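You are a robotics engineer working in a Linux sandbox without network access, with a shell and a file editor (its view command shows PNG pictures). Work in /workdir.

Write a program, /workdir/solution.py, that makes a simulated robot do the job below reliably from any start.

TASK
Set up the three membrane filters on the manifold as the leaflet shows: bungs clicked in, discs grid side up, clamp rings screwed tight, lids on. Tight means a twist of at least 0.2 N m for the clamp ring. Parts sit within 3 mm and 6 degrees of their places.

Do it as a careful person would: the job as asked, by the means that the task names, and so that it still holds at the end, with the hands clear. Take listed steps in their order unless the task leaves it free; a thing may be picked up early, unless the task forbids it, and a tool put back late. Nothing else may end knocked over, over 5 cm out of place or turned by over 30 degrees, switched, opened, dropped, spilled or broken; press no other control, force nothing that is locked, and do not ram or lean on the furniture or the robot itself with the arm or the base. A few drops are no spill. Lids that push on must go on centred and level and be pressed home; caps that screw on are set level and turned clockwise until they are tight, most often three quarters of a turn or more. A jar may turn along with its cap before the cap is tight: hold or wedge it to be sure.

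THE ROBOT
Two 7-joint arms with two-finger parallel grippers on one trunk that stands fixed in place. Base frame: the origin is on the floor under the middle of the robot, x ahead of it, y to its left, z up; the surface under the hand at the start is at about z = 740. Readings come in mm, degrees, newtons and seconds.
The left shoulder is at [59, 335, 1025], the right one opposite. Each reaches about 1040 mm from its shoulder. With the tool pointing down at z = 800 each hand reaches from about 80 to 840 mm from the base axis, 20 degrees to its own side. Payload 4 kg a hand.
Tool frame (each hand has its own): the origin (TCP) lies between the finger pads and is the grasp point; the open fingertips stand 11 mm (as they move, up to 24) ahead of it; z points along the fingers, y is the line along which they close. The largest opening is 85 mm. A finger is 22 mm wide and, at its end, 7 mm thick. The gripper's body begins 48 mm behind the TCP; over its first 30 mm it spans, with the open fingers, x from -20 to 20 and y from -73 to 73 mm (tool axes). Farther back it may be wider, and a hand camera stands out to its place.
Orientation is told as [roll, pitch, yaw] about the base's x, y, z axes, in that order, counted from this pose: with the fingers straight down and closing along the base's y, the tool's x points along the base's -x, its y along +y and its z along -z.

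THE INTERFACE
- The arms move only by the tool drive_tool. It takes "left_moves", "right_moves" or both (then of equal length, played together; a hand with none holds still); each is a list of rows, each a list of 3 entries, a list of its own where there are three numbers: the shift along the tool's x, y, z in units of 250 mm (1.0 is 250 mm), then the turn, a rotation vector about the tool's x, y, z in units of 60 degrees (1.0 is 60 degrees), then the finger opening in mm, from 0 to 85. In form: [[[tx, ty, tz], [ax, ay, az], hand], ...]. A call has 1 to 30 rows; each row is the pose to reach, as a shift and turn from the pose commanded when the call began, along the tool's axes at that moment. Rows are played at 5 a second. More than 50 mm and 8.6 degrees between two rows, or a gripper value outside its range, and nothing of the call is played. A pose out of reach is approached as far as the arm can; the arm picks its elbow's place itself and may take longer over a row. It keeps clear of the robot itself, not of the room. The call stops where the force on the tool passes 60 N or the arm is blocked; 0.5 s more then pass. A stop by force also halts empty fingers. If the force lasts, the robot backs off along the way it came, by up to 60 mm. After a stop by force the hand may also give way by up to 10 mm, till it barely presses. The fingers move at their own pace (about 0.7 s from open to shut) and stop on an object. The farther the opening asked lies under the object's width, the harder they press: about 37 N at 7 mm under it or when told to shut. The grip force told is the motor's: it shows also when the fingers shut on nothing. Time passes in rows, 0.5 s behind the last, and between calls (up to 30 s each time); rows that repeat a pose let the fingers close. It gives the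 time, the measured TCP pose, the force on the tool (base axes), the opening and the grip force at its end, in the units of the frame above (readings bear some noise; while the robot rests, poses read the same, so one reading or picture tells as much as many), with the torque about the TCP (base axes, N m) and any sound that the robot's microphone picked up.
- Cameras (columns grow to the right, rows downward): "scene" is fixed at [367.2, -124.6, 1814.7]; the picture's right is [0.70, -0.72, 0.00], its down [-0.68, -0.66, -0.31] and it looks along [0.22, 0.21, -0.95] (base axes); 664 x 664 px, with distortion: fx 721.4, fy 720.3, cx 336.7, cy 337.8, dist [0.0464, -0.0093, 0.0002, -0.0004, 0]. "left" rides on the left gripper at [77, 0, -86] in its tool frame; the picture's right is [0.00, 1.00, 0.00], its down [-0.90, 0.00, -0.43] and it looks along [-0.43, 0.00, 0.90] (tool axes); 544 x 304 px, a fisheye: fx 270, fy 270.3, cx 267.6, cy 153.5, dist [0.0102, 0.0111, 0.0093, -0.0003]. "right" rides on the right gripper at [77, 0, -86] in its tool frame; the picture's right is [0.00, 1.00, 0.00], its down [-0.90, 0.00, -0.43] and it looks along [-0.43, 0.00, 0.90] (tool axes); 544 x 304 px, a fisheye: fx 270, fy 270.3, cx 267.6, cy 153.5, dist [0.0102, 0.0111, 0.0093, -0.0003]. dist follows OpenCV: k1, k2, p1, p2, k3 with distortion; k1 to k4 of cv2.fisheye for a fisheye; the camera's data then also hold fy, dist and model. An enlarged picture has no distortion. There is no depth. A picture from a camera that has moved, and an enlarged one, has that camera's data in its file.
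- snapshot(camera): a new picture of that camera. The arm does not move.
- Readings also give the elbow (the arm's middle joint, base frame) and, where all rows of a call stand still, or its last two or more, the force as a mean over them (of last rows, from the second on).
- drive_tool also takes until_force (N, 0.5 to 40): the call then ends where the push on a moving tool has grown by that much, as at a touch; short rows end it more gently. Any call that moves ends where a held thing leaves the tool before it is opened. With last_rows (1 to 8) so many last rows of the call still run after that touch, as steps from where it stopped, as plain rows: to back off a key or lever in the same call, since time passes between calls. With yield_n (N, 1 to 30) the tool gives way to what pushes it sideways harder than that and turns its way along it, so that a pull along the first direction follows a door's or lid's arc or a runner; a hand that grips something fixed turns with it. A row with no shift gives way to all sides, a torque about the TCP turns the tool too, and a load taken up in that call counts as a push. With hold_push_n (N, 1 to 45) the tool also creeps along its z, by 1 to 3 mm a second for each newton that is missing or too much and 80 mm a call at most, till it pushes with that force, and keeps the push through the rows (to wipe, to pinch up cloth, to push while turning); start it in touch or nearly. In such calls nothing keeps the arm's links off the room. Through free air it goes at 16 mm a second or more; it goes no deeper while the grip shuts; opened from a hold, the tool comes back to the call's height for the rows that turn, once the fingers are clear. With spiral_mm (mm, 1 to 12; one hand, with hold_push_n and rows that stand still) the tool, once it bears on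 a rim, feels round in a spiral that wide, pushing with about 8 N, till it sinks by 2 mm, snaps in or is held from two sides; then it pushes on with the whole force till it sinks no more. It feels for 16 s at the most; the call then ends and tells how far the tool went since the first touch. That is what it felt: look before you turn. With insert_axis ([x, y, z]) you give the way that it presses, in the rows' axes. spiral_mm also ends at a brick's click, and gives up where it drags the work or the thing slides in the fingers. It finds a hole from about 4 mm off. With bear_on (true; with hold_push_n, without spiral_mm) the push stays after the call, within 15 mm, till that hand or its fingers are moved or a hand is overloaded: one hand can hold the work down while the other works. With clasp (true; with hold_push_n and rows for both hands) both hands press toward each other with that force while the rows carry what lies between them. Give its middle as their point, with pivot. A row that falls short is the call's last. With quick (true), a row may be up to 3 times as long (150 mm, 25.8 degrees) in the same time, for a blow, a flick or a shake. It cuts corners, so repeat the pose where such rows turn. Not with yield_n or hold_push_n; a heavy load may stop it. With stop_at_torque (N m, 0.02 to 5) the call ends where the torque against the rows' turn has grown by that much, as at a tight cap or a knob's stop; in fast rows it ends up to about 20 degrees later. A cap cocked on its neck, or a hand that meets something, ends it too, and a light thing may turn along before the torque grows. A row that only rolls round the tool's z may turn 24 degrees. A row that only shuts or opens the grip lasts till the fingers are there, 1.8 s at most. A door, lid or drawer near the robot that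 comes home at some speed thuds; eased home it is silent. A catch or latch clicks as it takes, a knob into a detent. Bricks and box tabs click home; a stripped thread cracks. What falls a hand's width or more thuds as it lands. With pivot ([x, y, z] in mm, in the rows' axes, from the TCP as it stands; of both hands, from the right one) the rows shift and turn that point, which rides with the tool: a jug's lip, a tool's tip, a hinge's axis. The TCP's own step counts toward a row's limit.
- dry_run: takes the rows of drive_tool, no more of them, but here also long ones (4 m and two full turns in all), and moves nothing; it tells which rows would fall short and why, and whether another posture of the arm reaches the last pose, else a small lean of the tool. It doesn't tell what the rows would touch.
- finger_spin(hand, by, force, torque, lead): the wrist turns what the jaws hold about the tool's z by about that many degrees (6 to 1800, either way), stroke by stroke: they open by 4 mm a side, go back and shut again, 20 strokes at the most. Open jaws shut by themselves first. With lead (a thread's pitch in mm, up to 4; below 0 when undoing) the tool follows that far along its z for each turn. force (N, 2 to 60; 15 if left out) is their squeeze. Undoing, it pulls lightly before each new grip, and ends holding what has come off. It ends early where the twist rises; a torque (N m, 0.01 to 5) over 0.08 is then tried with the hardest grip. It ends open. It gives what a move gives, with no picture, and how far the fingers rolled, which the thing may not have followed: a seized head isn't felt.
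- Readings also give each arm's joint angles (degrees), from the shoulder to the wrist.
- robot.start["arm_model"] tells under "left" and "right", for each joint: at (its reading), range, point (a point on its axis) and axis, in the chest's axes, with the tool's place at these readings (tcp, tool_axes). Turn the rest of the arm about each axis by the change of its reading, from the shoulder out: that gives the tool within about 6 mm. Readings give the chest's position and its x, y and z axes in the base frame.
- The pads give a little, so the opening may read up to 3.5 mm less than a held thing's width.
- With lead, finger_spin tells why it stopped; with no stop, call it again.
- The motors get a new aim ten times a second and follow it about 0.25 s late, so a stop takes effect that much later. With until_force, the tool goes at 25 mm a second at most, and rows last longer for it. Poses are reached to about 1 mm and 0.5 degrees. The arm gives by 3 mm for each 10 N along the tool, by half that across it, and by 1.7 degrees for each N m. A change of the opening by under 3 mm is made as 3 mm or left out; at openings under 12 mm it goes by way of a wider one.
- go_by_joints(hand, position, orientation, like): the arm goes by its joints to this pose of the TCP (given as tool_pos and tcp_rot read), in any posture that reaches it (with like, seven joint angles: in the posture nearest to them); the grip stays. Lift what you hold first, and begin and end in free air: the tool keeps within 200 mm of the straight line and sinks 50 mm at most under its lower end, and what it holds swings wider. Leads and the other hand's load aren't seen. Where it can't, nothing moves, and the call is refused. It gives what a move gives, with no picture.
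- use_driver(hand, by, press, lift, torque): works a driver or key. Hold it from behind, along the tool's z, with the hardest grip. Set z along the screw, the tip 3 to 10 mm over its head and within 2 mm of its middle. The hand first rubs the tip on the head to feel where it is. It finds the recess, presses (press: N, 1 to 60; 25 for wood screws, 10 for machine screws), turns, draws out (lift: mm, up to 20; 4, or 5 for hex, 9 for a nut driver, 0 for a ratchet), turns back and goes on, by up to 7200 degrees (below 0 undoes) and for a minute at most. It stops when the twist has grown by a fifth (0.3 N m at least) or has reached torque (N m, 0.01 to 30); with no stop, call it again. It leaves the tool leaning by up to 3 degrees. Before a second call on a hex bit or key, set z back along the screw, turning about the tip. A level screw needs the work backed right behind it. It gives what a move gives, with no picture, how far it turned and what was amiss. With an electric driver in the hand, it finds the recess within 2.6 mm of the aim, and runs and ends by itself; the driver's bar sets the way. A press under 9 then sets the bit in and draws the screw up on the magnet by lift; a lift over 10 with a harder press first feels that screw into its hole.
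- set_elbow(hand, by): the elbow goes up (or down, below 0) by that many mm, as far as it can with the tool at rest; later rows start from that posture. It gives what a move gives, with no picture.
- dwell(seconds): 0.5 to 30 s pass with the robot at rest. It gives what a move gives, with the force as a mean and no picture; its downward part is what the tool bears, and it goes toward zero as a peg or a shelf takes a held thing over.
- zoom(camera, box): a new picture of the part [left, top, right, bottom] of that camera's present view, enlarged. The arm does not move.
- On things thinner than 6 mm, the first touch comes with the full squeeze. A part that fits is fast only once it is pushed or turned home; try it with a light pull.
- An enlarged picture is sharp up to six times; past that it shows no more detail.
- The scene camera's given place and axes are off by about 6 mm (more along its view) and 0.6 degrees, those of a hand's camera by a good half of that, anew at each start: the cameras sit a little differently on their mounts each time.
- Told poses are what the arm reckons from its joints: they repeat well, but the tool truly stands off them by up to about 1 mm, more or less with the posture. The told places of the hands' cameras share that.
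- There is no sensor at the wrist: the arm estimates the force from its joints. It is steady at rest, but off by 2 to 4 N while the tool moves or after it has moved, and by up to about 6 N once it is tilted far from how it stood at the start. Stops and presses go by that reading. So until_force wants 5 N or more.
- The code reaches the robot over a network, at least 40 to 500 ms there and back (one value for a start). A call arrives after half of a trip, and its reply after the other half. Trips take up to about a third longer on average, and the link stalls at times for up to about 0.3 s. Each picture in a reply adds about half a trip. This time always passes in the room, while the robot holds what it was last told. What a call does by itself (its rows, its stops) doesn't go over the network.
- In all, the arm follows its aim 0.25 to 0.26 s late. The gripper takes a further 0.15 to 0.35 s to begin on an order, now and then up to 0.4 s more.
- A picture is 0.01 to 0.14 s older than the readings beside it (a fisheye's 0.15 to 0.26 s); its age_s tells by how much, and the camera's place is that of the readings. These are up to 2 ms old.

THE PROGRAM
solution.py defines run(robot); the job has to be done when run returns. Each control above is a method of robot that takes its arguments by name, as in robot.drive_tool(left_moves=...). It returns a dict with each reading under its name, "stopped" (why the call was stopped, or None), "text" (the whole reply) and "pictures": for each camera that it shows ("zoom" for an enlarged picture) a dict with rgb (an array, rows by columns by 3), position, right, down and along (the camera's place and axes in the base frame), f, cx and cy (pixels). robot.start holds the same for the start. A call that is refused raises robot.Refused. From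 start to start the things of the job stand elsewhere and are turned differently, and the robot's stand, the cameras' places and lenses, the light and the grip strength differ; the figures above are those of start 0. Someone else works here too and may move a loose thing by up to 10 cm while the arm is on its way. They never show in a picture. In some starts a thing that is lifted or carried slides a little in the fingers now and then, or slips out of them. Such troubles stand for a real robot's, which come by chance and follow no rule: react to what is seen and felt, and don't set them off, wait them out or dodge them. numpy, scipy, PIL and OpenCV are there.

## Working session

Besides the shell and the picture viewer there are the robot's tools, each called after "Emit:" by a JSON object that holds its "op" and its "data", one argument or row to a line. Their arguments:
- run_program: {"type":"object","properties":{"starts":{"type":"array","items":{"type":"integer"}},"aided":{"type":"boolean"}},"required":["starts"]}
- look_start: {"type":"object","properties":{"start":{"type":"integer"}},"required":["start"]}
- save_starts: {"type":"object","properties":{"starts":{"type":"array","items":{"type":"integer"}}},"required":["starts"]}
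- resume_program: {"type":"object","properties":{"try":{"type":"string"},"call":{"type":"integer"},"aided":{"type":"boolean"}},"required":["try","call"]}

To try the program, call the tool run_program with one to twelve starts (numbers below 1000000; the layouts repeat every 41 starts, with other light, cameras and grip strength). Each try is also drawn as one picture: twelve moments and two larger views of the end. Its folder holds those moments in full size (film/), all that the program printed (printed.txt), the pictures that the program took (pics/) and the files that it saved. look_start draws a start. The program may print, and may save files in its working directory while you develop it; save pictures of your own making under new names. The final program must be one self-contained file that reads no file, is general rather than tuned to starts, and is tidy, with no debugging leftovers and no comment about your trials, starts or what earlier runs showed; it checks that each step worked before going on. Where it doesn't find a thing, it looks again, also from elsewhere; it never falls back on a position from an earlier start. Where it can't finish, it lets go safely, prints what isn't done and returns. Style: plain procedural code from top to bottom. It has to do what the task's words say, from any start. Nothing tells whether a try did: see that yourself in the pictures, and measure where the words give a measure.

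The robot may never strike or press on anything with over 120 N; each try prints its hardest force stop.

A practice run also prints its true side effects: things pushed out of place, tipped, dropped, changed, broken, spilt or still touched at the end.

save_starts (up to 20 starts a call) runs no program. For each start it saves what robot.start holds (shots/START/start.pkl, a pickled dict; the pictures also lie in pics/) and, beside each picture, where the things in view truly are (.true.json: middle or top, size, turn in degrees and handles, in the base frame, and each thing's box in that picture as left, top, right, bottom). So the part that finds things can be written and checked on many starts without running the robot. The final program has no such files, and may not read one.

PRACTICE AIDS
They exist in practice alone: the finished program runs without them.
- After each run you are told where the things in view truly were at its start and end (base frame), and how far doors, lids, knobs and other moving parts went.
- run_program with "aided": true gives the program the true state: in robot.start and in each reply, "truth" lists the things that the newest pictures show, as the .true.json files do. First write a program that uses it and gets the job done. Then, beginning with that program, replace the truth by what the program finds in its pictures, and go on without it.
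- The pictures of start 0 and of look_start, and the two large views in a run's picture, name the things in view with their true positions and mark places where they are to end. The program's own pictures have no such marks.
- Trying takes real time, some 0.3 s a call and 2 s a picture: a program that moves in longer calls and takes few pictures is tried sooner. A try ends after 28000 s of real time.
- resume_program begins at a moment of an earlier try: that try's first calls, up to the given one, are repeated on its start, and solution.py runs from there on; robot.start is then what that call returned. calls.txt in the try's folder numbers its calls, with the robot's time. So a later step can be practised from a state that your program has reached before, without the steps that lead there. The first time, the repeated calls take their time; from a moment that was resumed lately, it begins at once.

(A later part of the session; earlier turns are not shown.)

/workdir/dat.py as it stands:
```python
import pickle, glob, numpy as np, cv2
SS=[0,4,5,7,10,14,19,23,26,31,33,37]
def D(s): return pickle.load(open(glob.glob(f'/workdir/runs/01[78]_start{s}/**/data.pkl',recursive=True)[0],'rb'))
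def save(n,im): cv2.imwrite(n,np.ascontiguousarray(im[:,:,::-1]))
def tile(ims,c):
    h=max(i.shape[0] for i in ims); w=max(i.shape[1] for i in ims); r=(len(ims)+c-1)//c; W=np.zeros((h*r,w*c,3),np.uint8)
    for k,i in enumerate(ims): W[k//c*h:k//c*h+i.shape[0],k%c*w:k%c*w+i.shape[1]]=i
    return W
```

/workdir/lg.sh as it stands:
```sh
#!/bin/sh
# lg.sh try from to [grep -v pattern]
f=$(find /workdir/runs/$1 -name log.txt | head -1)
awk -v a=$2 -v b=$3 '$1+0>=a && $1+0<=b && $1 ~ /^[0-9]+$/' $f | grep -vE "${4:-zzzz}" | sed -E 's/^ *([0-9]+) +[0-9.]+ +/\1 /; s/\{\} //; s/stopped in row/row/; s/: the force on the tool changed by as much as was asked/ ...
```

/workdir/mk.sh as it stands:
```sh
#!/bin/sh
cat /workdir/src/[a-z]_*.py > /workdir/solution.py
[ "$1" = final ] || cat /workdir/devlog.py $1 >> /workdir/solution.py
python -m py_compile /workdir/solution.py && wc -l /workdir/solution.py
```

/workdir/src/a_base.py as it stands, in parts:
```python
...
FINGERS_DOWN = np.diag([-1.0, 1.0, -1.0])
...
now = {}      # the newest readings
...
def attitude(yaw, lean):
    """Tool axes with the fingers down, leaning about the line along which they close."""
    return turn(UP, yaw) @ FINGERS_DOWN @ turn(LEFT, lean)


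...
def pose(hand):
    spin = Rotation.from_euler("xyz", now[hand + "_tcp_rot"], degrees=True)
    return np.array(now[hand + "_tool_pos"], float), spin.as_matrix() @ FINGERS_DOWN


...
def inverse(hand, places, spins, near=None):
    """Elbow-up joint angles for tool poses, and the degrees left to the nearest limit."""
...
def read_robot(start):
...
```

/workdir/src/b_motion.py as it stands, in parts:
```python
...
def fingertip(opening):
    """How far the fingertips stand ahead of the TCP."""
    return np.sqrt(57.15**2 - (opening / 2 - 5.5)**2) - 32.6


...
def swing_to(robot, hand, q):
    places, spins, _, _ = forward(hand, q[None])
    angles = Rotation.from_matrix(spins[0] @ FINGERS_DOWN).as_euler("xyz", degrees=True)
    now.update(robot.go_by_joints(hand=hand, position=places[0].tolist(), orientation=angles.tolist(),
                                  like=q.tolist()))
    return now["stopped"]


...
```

```bash
cd /workdir && W=170 ./lg.sh 018_start0 1316 1351 'settle|travel'; W=170 ./lg.sh 018_start0 1362 1391 'settle|travel' | grep -vE '^13(7[3-9]|8[0-2]) \.'
```

```text
1316 . d l [546.2,-60.1,834.0] [-0.2,11.6,135.0] F [0.4,-0.7,0.8] op 57.4 0.0 
1317 . d l [546.1,-60.0,833.9] [-0.2,11.6,135.0] F [0.5,-0.7,0.8] op 57.4 0.0 
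1318 < locate funnel@[545.8 -59.6 739.2]^[0.1 -0.6] sh0.81 6 1 = funnel@[545.6 -59.6 739.5]^[0.1 -0.7] sh0.83 #208
1319 . d l [545.4,-60.7,834.0] [-0.7,11.6,134.9] F [1.7,-0.4,-0.3] op 57.4 0.0 
1320 . d l [547.1,-60.5,834.3] [-0.2,11.6,135.0] F [0.6,-1.0,-0.6] op 57.4 0.0 
1321 . d l [545.2,-60.7,834.3] [-0.2,11.6,135.0] F [1.8,0.3,0.8] op 57.4 0.1 
1322 . d l [545.5,-60.6,833.1] [-0.2,11.6,135.0] F [2.0,-0.1,1.6] op 57.4 0.0 
1323 . d l [546.2,-60.0,834.4] [-0.2,11.6,135.0] F [0.6,0.2,0.5] op 57.4 0.0 
1323 < reach_for = (left,0,12)
1324 . d l [546.0,-60.5,807.6] [-0.2,11.6,135.0] F [0.3,0.3,1.2] op 57.4 0.0 
1325 . d l [545.7,-60.0,805.9] [-0.2,11.6,135.0] F [0.1,-1.1,0.7] op 57.4 0.0 
1326 . d l [546.1,-60.7,803.5] [-0.2,11.6,135.0] F [-0.1,-0.2,1.1] op 57.4 0.1 
1326 < feel_along left [545.8 -60.4 803.5] [-0.0 -0.0 -1.0] (5,2,0) 8 = 0.01
1327 . d l [545.5,-61.5,803.9] [-0.2,11.6,135.0] F [0.4,0.0,0.4] op 43.3 17.9 
1327 < close_on left funnel@[545.6 -59.6 739.5]^[0.1 -0.7] sh0.83 0 = True
1328 . d l [545.9,-60.9,834.0] [-0.2,11.6,135.0] F [-0.1,0.0,-3.0] op 43.3 17.8 
1329 . d l [545.7,-60.7,879.3] [-0.2,11.6,135.0] F [1.1,-0.2,-2.2] op 43.3 18.4 
1329 < pick_up = (left,0)
1329 > deliver left stack[751.6 101.9 0.3]
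1330 . g l [719.2,108.2,983.5] [0.3,11.9,165.7] F [0.8,-1.9,0.2] op 43.3 17.5 
1331 . d l [719.4,108.5,952.0] [0.3,12.2,165.7] F [-0.5,0.1,0.7] op 43.3 18.1 
1332 . d l [719.0,108.5,948.8] [0.3,11.9,165.7] F [0.9,0.5,-0.9] op 43.3 17.5 
1333 < locate funnel@[719.1 109.5 887.6]^[-0.0 0.1] 5 4 = funnel@[718.5 108.5 885.2]^[-0.2 0.4] sh0.81 #209
1333 < locate funnel@[719.1 109.5 887.6]^[-0.0 0.1] 14 30 ([-0.2 -1.0 0.0]) = funnel@[718.5 108.5 885.2]^[-0.2 0.4] sh0.81 #210
1333 < measure_load left = 0.40
1334 < locate disc@[751.6 101.9 850.3]^[0.0 0.0] 7 0.50 = disc@[751.2 102.1 850.1]^[0.1 -0.0] sh0.66 #211
1335 . d l [752.2,102.3,939.1] [-0.2,11.9,165.6] F [-1.1,-0.8,-0.2] op 43.3 18.0 
1336 . d l [752.0,100.7,940.2] [0.2,11.6,165.7] F [0.5,-0.9,-1.4] op 43.3 17.4 
1337 . d l [752.2,102.4,939.9] [0.2,11.6,165.7] F [0.2,-1.3,0.7] op 43.3 17.2 
1338 . d l [751.2,101.5,939.9] [0.2,11.7,165.7] F [0.9,-1.9,-0.4] op 43.3 17.8 
1339 . d l [753.1,101.4,939.5] [0.2,11.6,165.7] F [-0.3,-0.9,-0.4] op 43.3 17.7 
1340 . d l [751.9,101.8,932.1] [0.2,11.7,165.7] F [1.4,-0.8,-1.1] op 43.3 17.9 
1341 . d l [752.1,101.7,926.6] [0.2,11.6,165.7] F [0.4,-0.9,1.6] op 43.3 17.9 
1342 . d l [752.1,101.8,924.0] [0.2,11.6,165.7] F [0.0,-1.1,0.5] op 43.3 17.8 
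1343 . d l [752.2,101.9,920.9] [0.2,11.6,165.7] F [-0.6,-0.8,1.2] op 43.3 18.0 
1344 . d l [752.2,101.7,918.6] [0.2,11.6,165.7] F [0.0,-1.0,-0.1] op 43.3 18.4 
1345 . d l [752.2,101.8,917.8] [0.1,11.8,165.7] F [-1.0,-1.5,4.7] op 43.3 17.9 
1345 < feel_along left [752.1 101.8 917.7] [-0.0 -0.0 -1.0] (14.00,9.00,6.00,4.00,0.00,-4) 6 = 0.06
1346 . d l [752.1,101.7,917.9] [0.1,11.9,165.7] F [-0.2,-1.5,0.9] op 53.6 0.1 
1347 . d l [751.6,102.0,960.8] [0.1,11.8,165.7] F [-0.7,-0.6,-0.7] op 53.6 0.1 
1347 < deliver = True
1347 < fetch = left
1347 > sits_right left funnel stack[751.2 102.0 0.1]
1348 . d l [751.7,102.1,961.2] [0.1,11.8,165.7] F [-0.6,-1.0,-0.8] op 70.7 0.0 
1349 . d l [751.7,102.1,961.2] [0.1,11.9,165.7] F [-0.6,-1.1,-0.9] op 70.7 0.0 
1350 < locate funnel@[751.2 102.0 854.1]^[0.0 0.0] 4 2 () = funnel@[751.6 102.0 854.1]^[0.1 -0.1] sh0.84 #212
1350 < sits_right = True
1350 < add_part = True
1350 > add_part funnel stack[757.4 7.0 -0.5]
1350 > fetch funnel stack[757.4 7.0 -0.5]
1350 > pick_up funnel@[508.0 -149.0 739.5]^[0.0 0.0] stack[757.4 7.0 -0.5]
1350 > reach_for funnel@[508.0 -149.0 739.5]^[0.0 0.0] stack[757.4 7.0 -0.5]
1350 < plan_grasp funnel@[508.0 -149.0 739.5]^[0.0 0.0] stack[757.4 7.0 -0.5] = (left,0,24,[40.5 42.9 0.0 81.4 -22.2 37.7 50.1])
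1351 . d l [751.7,102.1,961.2] [0.1,11.8,165.7] F [-0.6,-1.1,-0.8] op 57.8 0.1 
1362 . d l [505.5,-147.0,835.3] [-0.1,24.4,105.1] F [0.2,-1.7,-1.7] op 57.8 0.0 
1363 . d l [506.1,-147.4,834.2] [-0.1,24.4,105.1] F [-0.3,-0.4,-1.9] op 57.8 0.1 
1363 < reach_for = (left,0,24)
1364 . d l [506.4,-147.3,809.7] [0.0,24.4,105.1] F [1.3,-1.0,0.2] op 57.8 0.1 
1365 . d l [505.7,-146.3,806.3] [0.0,24.3,105.1] F [0.1,-1.5,0.3] op 57.8 0.1 
1366 . d l [505.4,-148.3,804.4] [0.0,24.3,105.1] F [2.3,-0.2,-0.1] op 57.8 0.1 
1366 < feel_along left [506.0 -147.2 804.6] [-0.0 -0.0 -1.0] (5,2,0) 8 = -0.15
1367 . d l [505.6,-148.1,804.6] [-0.1,24.3,105.1] F [1.3,0.1,-0.8] op 42.9 17.6 
1367 < close_on left funnel@[506.7 -150.0 739.8]^[0.0 0.2] sh0.88 0 = True
1368 . d l [506.6,-148.1,834.7] [-0.1,24.3,105.1] F [-0.1,-0.5,-1.9] op 42.9 17.3 
1369 . d l [506.8,-146.9,878.3] [0.0,24.3,105.1] F [0.1,-0.8,-1.0] op 42.9 17.9 
1369 < pick_up = (left,0)
1369 > deliver left stack[757.4 7.0 -0.5]
1370 . g l [722.8,26.3,983.4] [-0.4,24.1,149.3] F [-0.5,0.4,-0.9] op 42.9 17.9 
1371 . d l [723.2,26.3,951.2] [-0.4,24.3,149.3] F [-0.8,0.6,1.2] op 42.9 17.9 
1372 . d l [722.5,26.6,947.6] [-0.4,24.0,149.3] F [0.2,0.1,-1.9] op 42.9 18.0 
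1373 < locate funnel@[725.5 25.9 886.4]^[-0.3 -0.1] 5 4 = funnel@[724.5 25.8 882.9]^[0.1 -0.4] sh0.82 #215
1373 < locate funnel@[725.5 25.9 886.4]^[-0.3 -0.1] 14 30 ([-0.5 -0.9 -0.0]) = funnel@[724.5 25.8 882.9]^[0.1 -0.4] sh0.82 #216
1373 < measure_load left = 0.39
1374 < locate disc@[757.4 7.0 849.5]^[0.0 0.0] 7 0.50 = disc@[758.6 8.1 854.8]^[-0.0 -0.0] sh0.52 #217
1383 . d l [757.0,9.0,928.0] [-0.4,24.1,149.3] F [1.5,-1.5,1.1] op 42.9 18.0 
1384 . d l [756.6,8.4,923.0] [-0.4,24.1,149.3] F [2.2,1.2,1.4] op 42.9 17.7 
1385 . d l [756.4,8.7,919.8] [-0.4,24.1,149.3] F [0.3,-0.5,0.3] op 42.9 17.8 
1385 < feel_along left [756.5 9.0 923.4] [-0.0 -0.0 -1.0] (14.00,9.00,6.00,4.00,0.00,-4) 6 = -3.63
1386 . d l [756.4,8.6,919.8] [-0.4,24.2,149.3] F [0.2,-0.5,1.1] op 53.2 0.2 
1387 . d l [756.1,9.5,971.5] [-0.4,24.2,149.3] F [-1.1,1.1,-0.6] op 53.2 0.1 
1387 < deliver = True
1387 < fetch = left
1387 > sits_right left funnel stack[758.6 8.1 4.8]
1388 . d l [756.0,9.5,971.2] [-0.4,24.1,149.3] F [-1.1,1.1,-0.7] op 70.3 0.0 
1389 . d l [756.0,9.5,971.3] [-0.4,24.1,149.3] F [-1.1,1.1,-0.6] op 70.3 0.1 
1390 < locate funnel@[758.6 8.1 858.8]^[0.0 0.0] 4 2 () = funnel@[758.4 7.8 853.9]^[-0.1 0.0] sh0.89 #218
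1390 < locate funnel@[758.6 8.1 858.8]^[0.0 0.0] 14 18 ([1.0 0.0 0.0],[0.0 1.0 0.0]) = funnel@[758.4 7.8 853.9]^[-0.1 0.0] sh0.89 #219
1390 < sits_right = False
1390 > fetch funnel stack[758.6 8.1 4.8]
1390 > pick_up funnel@[758.4 7.8 853.9]^[-0.1 0.0] sh0.89 stack[758.6 8.1 4.8]
1390 > reach_for funnel@[758.4 7.8 853.9]^[-0.1 0.0] sh0.89 stack[758.6 8.1 4.8]
1390 < plan_grasp funnel@[758.4 7.8 853.9]^[-0.1 0.0] sh0.89 stack[758.6 8.1 4.8] = (left,0,24,[23.6 51.0 0.0 42.4 -2.9 62.6 7.2])
1391 . d l [756.0,9.5,971.2] [-0.4,24.1,149.3] F [-1.1,1.1,-0.6] op 57.4 0.1 
```

```bash
cd /workdir && python - <<'E'
from lib import *
import re
for name in ('018_start0','018_start4','018_start10'):
    L=open(glob.glob(f'runs/{name}/log.txt')[0]).read().split('\n')
    for i,l in enumerate(L):
        if 'close_on' in l and 'disc@' in l:
            j=i-1
            while not ('. d' in L[j]): j-=1
            if 'False' in l:
                j-=1
                while not ('. d' in L[j]): j-=1
            g=lambda s:[eval(x) for x in re.findall(r'\[[^\]]*\]',s)[:3]]
            p,r,F=g(L[j]); R=Rotation.from_euler('xyz',r,degrees=True).as_matrix()@FINGERS_DOWN
            b=np.array([float(x) for x in re.search(r'disc@\[([^\]]*)\]',l).group(1).split()])
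            tip=np.array(p)+R[:,2]*fingertip(38); s=((b-tip)[:2]@R[:2,0])/(R[:2,0]@R[:2,0])
            nxt=[re.search(r'op (\S+) (\S+)',x).groups() for x in L[j:j+12] if '. d' in x or '. g' in x][:5]
            print(name[4:],L[j].split()[0],L[j].split()[4],'lean',r[1],'zmeas',b[2],'x on pad',round(s,1),'contact level',round((tip+s*R[:,0])[2]-755,1),l[-5:],nxt)
E
```

```text
start0 742 l lean 12.5 zmeas 755.7 x on pad -5.8 contact level 6.5 False [('32.7', '3.9'), ('52.8', '0.1'), ('52.8', '0.0'), ('52.8', '0.1'), ('0.0', '26.3')]
start0 780 l lean 11.7 zmeas 755.6 x on pad -5.2 contact level 5.4 False [('35.7', '11.7'), ('52.1', '0.1'), ('52.1', '0.2'), ('52.1', '0.2'), ('0.0', '27.0')]
start0 819 l lean 12.0 zmeas 755.2 x on pad -4.8 contact level 5.6 False [('35.7', '24.7'), ('52.4', '0.0'), ('52.4', '0.1'), ('52.4', '0.0'), ('0.0', '26.9')]
start0 860 l lean 12.0 zmeas 755.1 x on pad -4.1 contact level 2.4  True [('37.2', '17.5'), ('37.2', '17.5'), ('37.2', '17.5'), ('37.2', '17.8'), ('37.2', '17.7')]
start0 915 r lean 24.2 zmeas 755.2 x on pad -7.3 contact level 4.1  True [('36.5', '13.2'), ('35.7', '0.1'), ('35.7', '0.2'), ('45.6', '0.0'), ('45.6', '0.1')]
start0 957 r lean 18.6 zmeas 754.2 x on pad -6.9 contact level 3.4 False [('36.1', '0.9'), ('52.1', '0.0'), ('52.1', '0.1'), ('52.1', '0.1'), ('52.1', '0.1')]
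start0 996 r lean 20.7 zmeas 754.6 x on pad -7.5 contact level 4.1 False [('36.5', '0.5'), ('52.4', '0.1'), ('52.4', '0.0'), ('52.4', '0.1'), ('52.4', '0.0')]
start0 1037 r lean 19.4 zmeas 754.4 x on pad -7.3 contact level 1.6  True [('37.6', '17.6'), ('37.6', '17.8'), ('37.6', '18.2'), ('37.6', '17.7'), ('37.6', '18.1')]
start0 1124 r lean 24.5 zmeas 755.2 x on pad -8.1 contact level 2.6  True [('37.2', '16.9'), ('37.2', '16.8'), ('37.2', '17.1'), ('37.2', '16.9'), ('37.2', '16.5')]
start0 1231 r lean 22.7 zmeas 858.1 x on pad -7.7 contact level 105.9 False [('35.3', '0.1'), ('52.4', '0.2'), ('52.4', '0.1'), ('52.4', '0.1'), ('52.4', '0.1')]
start4 1295 l lean 0.4 zmeas 756.5 x on pad 0.2 contact level 3.0  True [('38.1', '16.3'), ('38.1', '16.7'), ('38.1', '17.0'), ('38.1', '17.2'), ('38.1', '16.4')]
start4 1339 l lean 0.4 zmeas 756.4 x on pad 0.4 contact level 2.2  True [('38.1', '17.2'), ('38.1', '17.4'), ('38.1', '16.7'), ('38.1', '17.0'), ('38.1', '17.6')]
start10 1069 l lean 0.5 zmeas 756.4 x on pad -0.3 contact level 4.1  True [('38.0', '16.5'), ('31.2', '0.0'), ('36.0', '0.0'), ('46.0', '0.1'), ('46.0', '0.0')]
start10 1110 l lean -0.1 zmeas 756.1 x on pad 0.7 contact level 1.9  True [('38.0', '16.3'), ('38.0', '16.4'), ('38.0', '16.1'), ('38.0', '16.3'), ('38.0', '16.9')]
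start10 1151 l lean -1.2 zmeas 755.7 x on pad 0.4 contact level 2.4  True [('38.0', '16.4'), ('38.0', '16.5'), ('38.0', '16.6'), ('38.0', '16.2'), ('38.0', '16.8')]
```

```bash
cd /workdir && cat > exp.py <<'E'

def run(robot):
    read_robot(robot.start); out=open('exp.txt','w')
    def go(rows,tag,op=0,**k):
        here,f=pose('left')
        now.update(robot.drive_tool(left_moves=[[(np.array(r,float)@f/250).tolist(),[0,0,0],op] for r in rows],**k))
        txt=[l for l in now['text'].split('\n') if not any(l.startswith(p) for p in ('left_','right_','chest','t:'))]
        print(tag,np.round(rows[-1],2),pose('left')[0],now['left_wrist_force'],'S:',now['stopped'],'T:',txt if not now['stopped'] else '',file=out)
    q=inverse('left',np.array([[395,330,800]],float),attitude(180,0))[0][0]; swing_to(robot,'left',q)
    go([[0,0,0]],'close')
    go([[0,0,-8.*k] for k in range(1,5)],'near',until_force=6)
    go([[0,0,-8.*k] for k in range(1,3)],'touch',until_force=6)
    go([[0,0,0]],'still')
    for d in (2,3,4,5,6,8):
        go([[0,0,2.]],'up'); go([[0,0,-d]],'press',until_force=6); go([[0,0,0]],'still'); go([[0,0,8.]],'free'); go([[0,0,-5.*k] for k in range(1,5)],'touch',until_force=6)
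    go([[0,0,-3]],'plain');go([[0,0,0]],'still');go([[0,0,-3]],'plain');go([[0,0,0]],'still');go([[0,0,20]],'free')
    go([[0,0,20]],'free',op=85)
E
./mk.sh exp.py
```

```text
1396 /workdir/solution.py
```

Emit:
{"op": "run_program", "data": {
  "starts": [10],
  "aided": true
}}

```text
start 10: the program ran to its end; ended at 57 s after 41 calls; force stops 0; side effects: none; picture: runs/020_start10/film.png
truly, at the start (base frame, mm): filter manifold middle [570.0, 122.0, 774.0], turned -90.0 degrees; filter holder middle [625.0, 432.0, 769.0], turned 151.0 degrees; membrane disc middle [323.0, 340.0, 758.0], turned -90.0 degrees; filter funnel middle [405.0, 133.0, 772.0], turned -175.0 degrees; funnel lid middle [320.0, 122.0, 754.0], turned -180.0 degrees; filter holder middle [381.0, 514.0, 769.0], turned 113.0 degrees; membrane disc middle [395.0, 340.0, 758.0], turned -90.0 degrees; filter funnel middle [474.0, -50.0, 772.0], turned -25.0 degrees; funnel lid middle [474.0, 248.0, 754.0], turned -130.0 degrees; filter holder middle [300.0, 505.0, 769.0], turned 117.0 degrees; membrane disc middle [467.0, 340.0, 758.0], turned -90.0 degrees; filter funnel middle [509.0, -154.0, 772.0], turned -98.0 degrees; funnel lid middle [475.0, 166.0, 754.0], turned -10.0 degrees; rubber bung middle [317.0, 248.0, 753.0], turned 73.0 degrees; clamp ring middle [380.0, -2.0, 750.0], turned -84.0 degrees; rubber bung middle [403.0, 203.0, 753.0], turned 163.0 degrees
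truly, at the end (base frame, mm): filter manifold middle [570.0, 122.0, 774.0], turned -90.0 degrees; filter holder middle [625.0, 432.0, 769.0], turned 151.0 degrees; membrane disc middle [323.0, 340.0, 758.0], turned -90.0 degrees; filter funnel middle [405.0, 133.0, 772.0], turned -175.0 degrees; funnel lid middle [320.0, 122.0, 754.0], turned -180.0 degrees; filter holder middle [381.0, 514.0, 769.0], turned 113.0 degrees; membrane disc middle [393.0, 343.0, 758.0], turned -90.0 degrees; filter funnel middle [474.0, -50.0, 772.0], turned -25.0 degrees; funnel lid middle [474.0, 248.0, 754.0], turned -130.0 degrees; filter holder middle [300.0, 505.0, 769.0], turned 117.0 degrees; membrane disc middle [467.0, 340.0, 758.0], turned -90.0 degrees; filter funnel middle [509.0, -154.0, 772.0], turned -98.0 degrees; funnel lid middle [475.0, 166.0, 754.0], turned -10.0 degrees; rubber bung middle [317.0, 248.0, 753.0], turned 73.0 degrees; clamp ring middle [380.0, -2.0, 750.0], turned -84.0 degrees; rubber bung middle [403.0, 203.0, 753.0], turned 163.0 degrees
```

```bash
cd /workdir && cat runs/020*/exp.txt | sed -E "s/stopped in row/row/; s/: the force on the tool changed by as much as was asked; the commanded pose now lies on the row's line, as far along as the tool got/ TOUCH/" | cut -c1-330
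```

```text
close [0 0 0] [394.9 329.6 800.6] [0.7, 0.4, 1.9] S: None T: ["left joints allow a turn about the tool's z of: [250.0, -240.0]"]
near [  0.   0. -32.] [394.2 329.6 784.9] [0.1, 0.7, 2.0] S: row 3 (left hand) TOUCH T: 
touch [  0.   0. -16.] [394.5 329.6 785. ] [0.0, 0.8, 1.3] S: row 1 (left hand) TOUCH T: 
still [0 0 0] [395.3 329.5 785.2] [0.5, 1.4, 1.2] S: None T: ["left joints allow a turn about the tool's z of: [240.0, -240.0]"]
up [0. 0. 2.] [394.8 329.4 787.1] [0.4, 0.2, 1.1] S: None T: ["left joints allow a turn about the tool's z of: [250.0, -240.0]"]
press [ 0  0 -2] [394.9 329.5 785.2] [0.5, 1.1, 0.0] S: None T: ["left joints allow a turn about the tool's z of: [240.0, -240.0]"]
still [0 0 0] [395.  329.5 785.3] [0.6, 1.2, -0.2] S: None T: ["left joints allow a turn about the tool's z of: [240.0, -240.0]"]
free [0. 0. 8.] [394.8 329.6 793.2] [0.8, 1.0, 0.7] S: None T: ["left joints allow a turn about the tool's z of: [250.0, -240.0]"]
touch [  0.   0. -20.] [394.3 329.4 785. ] [0.8, -0.4, 2.2] S: row 3 (left hand) TOUCH T: 
up [0. 0. 2.] [395.3 329.3 786.9] [-1.5, 1.2, 0.8] S: None T: ["left joints allow a turn about the tool's z of: [250.0, -240.0]"]
press [ 0  0 -3] [395.5 329.2 784.8] [-0.3, 0.9, 0.0] S: row 1 (left hand) TOUCH T: 
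still [0 0 0] [394.5 329.5 785. ] [0.4, 1.2, 0.4] S: None T: ["left joints allow a turn about the tool's z of: [240.0, -240.0]"]
free [0. 0. 8.] [395.3 329.2 793.5] [-0.5, 1.9, 0.1] S: None T: ["left joints allow a turn about the tool's z of: [250.0, -240.0]"]
touch [  0.   0. -20.] [394.  329.6 784.8] [-0.6, 0.4, 1.8] S: row 3 (left hand) TOUCH T: 
up [0. 0. 2.] [395.  329.5 786.2] [0.7, 0.5, 0.8] S: None T: ["left joints allow a turn about the tool's z of: [240.0, -240.0]"]
press [ 0  0 -4] [395.3 329.3 784.9] [-0.1, 1.2, -0.6] S: row 1 (left hand) TOUCH T: 
still [0 0 0] [395.3 329.3 784.9] [-0.1, 1.2, -0.6] S: None T: ["left joints allow a turn about the tool's z of: [240.0, -240.0]"]
free [0. 0. 8.] [395.1 329.4 792.8] [0.5, 0.6, -0.6] S: None T: ["left joints allow a turn about the tool's z of: [250.0, -240.0]"]
touch [  0.   0. -20.] [393.9 329.5 785.1] [-0.5, 0.4, 2.1] S: row 3 (left hand) TOUCH T: 
up [0. 0. 2.] [395.5 329.3 786.9] [-0.8, 0.9, 0.8] S: None T: ["left joints allow a turn about the tool's z of: [240.0, -240.0]"]
press [ 0  0 -5] [395.6 329.5 785.2] [0.7, 0.6, 1.7] S: row 1 (left hand) TOUCH T: 
still [0 0 0] [395.5 329.6 785.2] [0.4, 0.7, 1.4] S: None T: ["left joints allow a turn about the tool's z of: [240.0, -240.0]"]
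free [0. 0. 8.] [395.3 329.5 793.4] [-0.3, 0.5, 1.0] S: None T: ["left joints allow a turn about the tool's z of: [250.0, -240.0]"]
touch [  0.   0. -20.] [394.4 329.3 785.1] [0.0, 0.8, 2.5] S: row 3 (left hand) TOUCH T: 
up [0. 0. 2.] [395.5 329.3 787.2] [-0.2, 1.4, 0.6] S: None T: ["left joints allow a turn about the tool's z of: [240.0, -240.0]"]
press [ 0  0 -6] [394.6 330.2 784.9] [0.7, 0.8, 0.7] S: row 1 (left hand) TOUCH T: 
still [0 0 0] [394.7 330.2 784.9] [0.7, 0.7, 0.9] S: None T: ["left joints allow a turn about the tool's z of: [240.0, -240.0]"]
free [0. 0. 8.] [395.6 330.  792.7] [0.5, 2.0, -0.1] S: None T: ["left joints allow a turn about the tool's z of: [250.0, -240.0]"]
touch [  0.   0. -20.] [394.8 329.8 785. ] [-0.4, 1.2, 1.4] S: row 3 (left hand) TOUCH T: 
up [0. 0. 2.] [394.7 329.9 787. ] [0.3, 1.9, 0.2] S: None T: ["left joints allow a turn about the tool's z of: [240.0, -240.0]"]
press [ 0  0 -8] [395.4 329.9 785. ] [0.3, 1.9, 0.2] S: row 1 (left hand) TOUCH T: 
still [0 0 0] [395.2 329.9 785. ] [0.3, 1.9, 0.0] S: None T: ["left joints allow a turn about the tool's z of: [240.0, -240.0]"]
free [0. 0. 8.] [395.1 329.9 792.7] [0.4, 1.5, 0.2] S: None T: ["left joints allow a turn about the tool's z of: [250.0, -240.0]"]
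touch [  0.   0. -20.] [394.8 329.8 784.8] [1.0, 1.1, 2.1] S: row 4 (left hand) TOUCH T: 
plain [ 0  0 -3] [394.8 329.8 784.8] [-0.1, 1.2, 8.1] S: None T: ["left joints allow a turn about the tool's z of: [240.0, -240.0]"]
still [0 0 0] [394.8 329.8 784.8] [-0.1, 1.4, 8.0] S: None T: ["left joints allow a turn about the tool's z of: [240.0, -240.0]"]
plain [ 0  0 -3] [394.8 329.8 784.8] [-1.6, 1.4, 15.5] S: None T: ["left joints allow a turn about the tool's z of: [250.0, -240.0]"]
still [0 0 0] [394.8 329.8 784.8] [-1.8, 1.5, 15.7] S: None T: ["left joints allow a turn about the tool's z of: [250.0, -240.0]"]
free [ 0  0 20] [394.7 329.8 798.6] [0.5, 1.1, 0.4] S: None T: ["left joints allow a turn about the tool's z of: [250.0, -240.0]"]
free [ 0  0 20] [394.5 329.9 818.9] [1.5, 1.2, 1.2] S: None T: ["left joints allow a turn about the tool's z of: [250.0, -240.0]"]
```

```bash
cd /workdir && grep -E '^134[4-6] ' runs/018_start0/log.txt | cut -c1-260; python - <<'E'
import re
for name in ('018_start0','018_start4','018_start10'):
    L=open(f'/workdir/runs/{name}/log.txt').read().split('\n')
    for i,l in enumerate(L):
        if 'feel_along' in l and ',-4) 6' in l and 'STOP' not in L[i-1]:
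            g=lambda s:[eval(x) for x in re.findall(r'\[[^\]]*\]',s)[:3]]
            print(name[4:],l.split()[0],'left',l.split()[-1],'z,F',[(g(x)[0][2],g(x)[2][2],'S'*('STOP' in x)) for x in L[i-3:i+2] if '. d' in x])
E
```

```text
1344 1778.2     . d l [752.2, 101.7, 918.6] [0.2, 11.6, 165.7] F [0.0, -1.0, -0.1] op 43.3 18.4 q3 0.3 
1345 1779.0     . d l [752.2, 101.8, 917.8] [0.1, 11.8, 165.7] F [-1.0, -1.5, 4.7] op 43.3 17.9 q3 0.3 
1345 1779.8    < feel_along  left [752.1 101.8 917.7] [-0.0 -0.0 -1.0] (14.00,9.00,6.00,4.00,0.00,-4) 6 = 0.06
1346 1779.8    . d l [752.1, 101.7, 917.9] [0.1, 11.9, 165.7] F [-0.2, -1.5, 0.9] op 53.6 0.1 q3 0.3 
start0 301 left -0.21 z,F [(852.6, 2.4, ''), (848.3, 0.2, ''), (836.6, 3.1, ''), (833.4, -1.3, '')]
start0 490 left 0.67 z,F [(849.8, 1.6, ''), (847.6, 3.7, 'S'), (838.2, 6.8, ''), (838.1, 2.2, '')]
start0 633 left -0.50 z,F [(889.5, 0.2, ''), (886.0, 1.0, ''), (863.7, 4.8, ''), (863.7, 0.8, '')]
start0 679 left -0.35 z,F [(890.1, 0.4, ''), (885.6, 0.7, ''), (863.2, 5.5, ''), (863.1, 0.8, '')]
start0 718 left 0.42 z,F [(884.1, 0.4, ''), (862.4, 4.0, 'S'), (862.3, 7.5, ''), (862.0, 1.0, '')]
start0 1345 left 0.06 z,F [(920.9, 1.2, ''), (918.6, -0.1, ''), (917.8, 4.7, ''), (917.9, 0.9, '')]
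start0 1385 left -3.63 z,F [(928.0, 1.1, ''), (923.0, 1.4, ''), (919.8, 0.3, ''), (919.8, 1.1, '')]
start0 1442 left -4.96 z,F [(931.5, -0.6, ''), (927.2, 1.4, ''), (922.3, 0.8, ''), (923.1, 0.7, '')]
start0 1883 left 0.09 z,F [(958.4, 0.7, ''), (954.0, 2.3, ''), (949.5, 6.8, ''), (949.5, 3.0, '')]
start4 1090 left -1.08 z,F [(849.0, 1.2, ''), (836.0, 2.7, 'S'), (835.8, 6.5, ''), (835.7, 2.7, '')]
start4 1394 left -4.07 z,F [(924.1, 1.6, ''), (921.5, 1.4, ''), (916.8, 1.0, ''), (916.9, 1.1, '')]
start4 1431 left -4.15 z,F [(928.8, -0.5, ''), (923.0, -0.2, ''), (919.6, 1.6, ''), (919.8, 2.5, '')]
start4 1463 left -4.32 z,F [(932.0, 0.1, ''), (927.6, -0.6, ''), (923.2, 1.2, ''), (923.3, 2.0, '')]
start4 1501 left -3.44 z,F [(933.6, 1.0, ''), (927.4, 1.7, ''), (924.7, -0.1, ''), (924.5, 0.3, '')]
start10 1209 left -0.36 z,F [(916.9, -0.3, ''), (916.9, -0.7, 'S'), (916.9, 3.9, ''), (916.9, -0.6, '')]
start10 1246 left -3.00 z,F [(923.4, 0.0, ''), (920.0, 1.0, ''), (916.8, 0.6, ''), (916.5, 1.0, '')]
start10 1278 left -0.67 z,F [(921.0, -0.1, ''), (917.7, -0.5, ''), (916.9, 2.4, ''), (916.8, -0.1, '')]
start10 1432 left -0.02 z,F [(958.1, 0.4, ''), (952.6, 1.6, ''), (948.4, 6.1, ''), (948.4, 0.3, '')]
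start10 1473 left -0.39 z,F [(957.1, 0.8, ''), (952.7, 0.6, ''), (948.0, 4.9, ''), (947.9, 0.8, '')]
```

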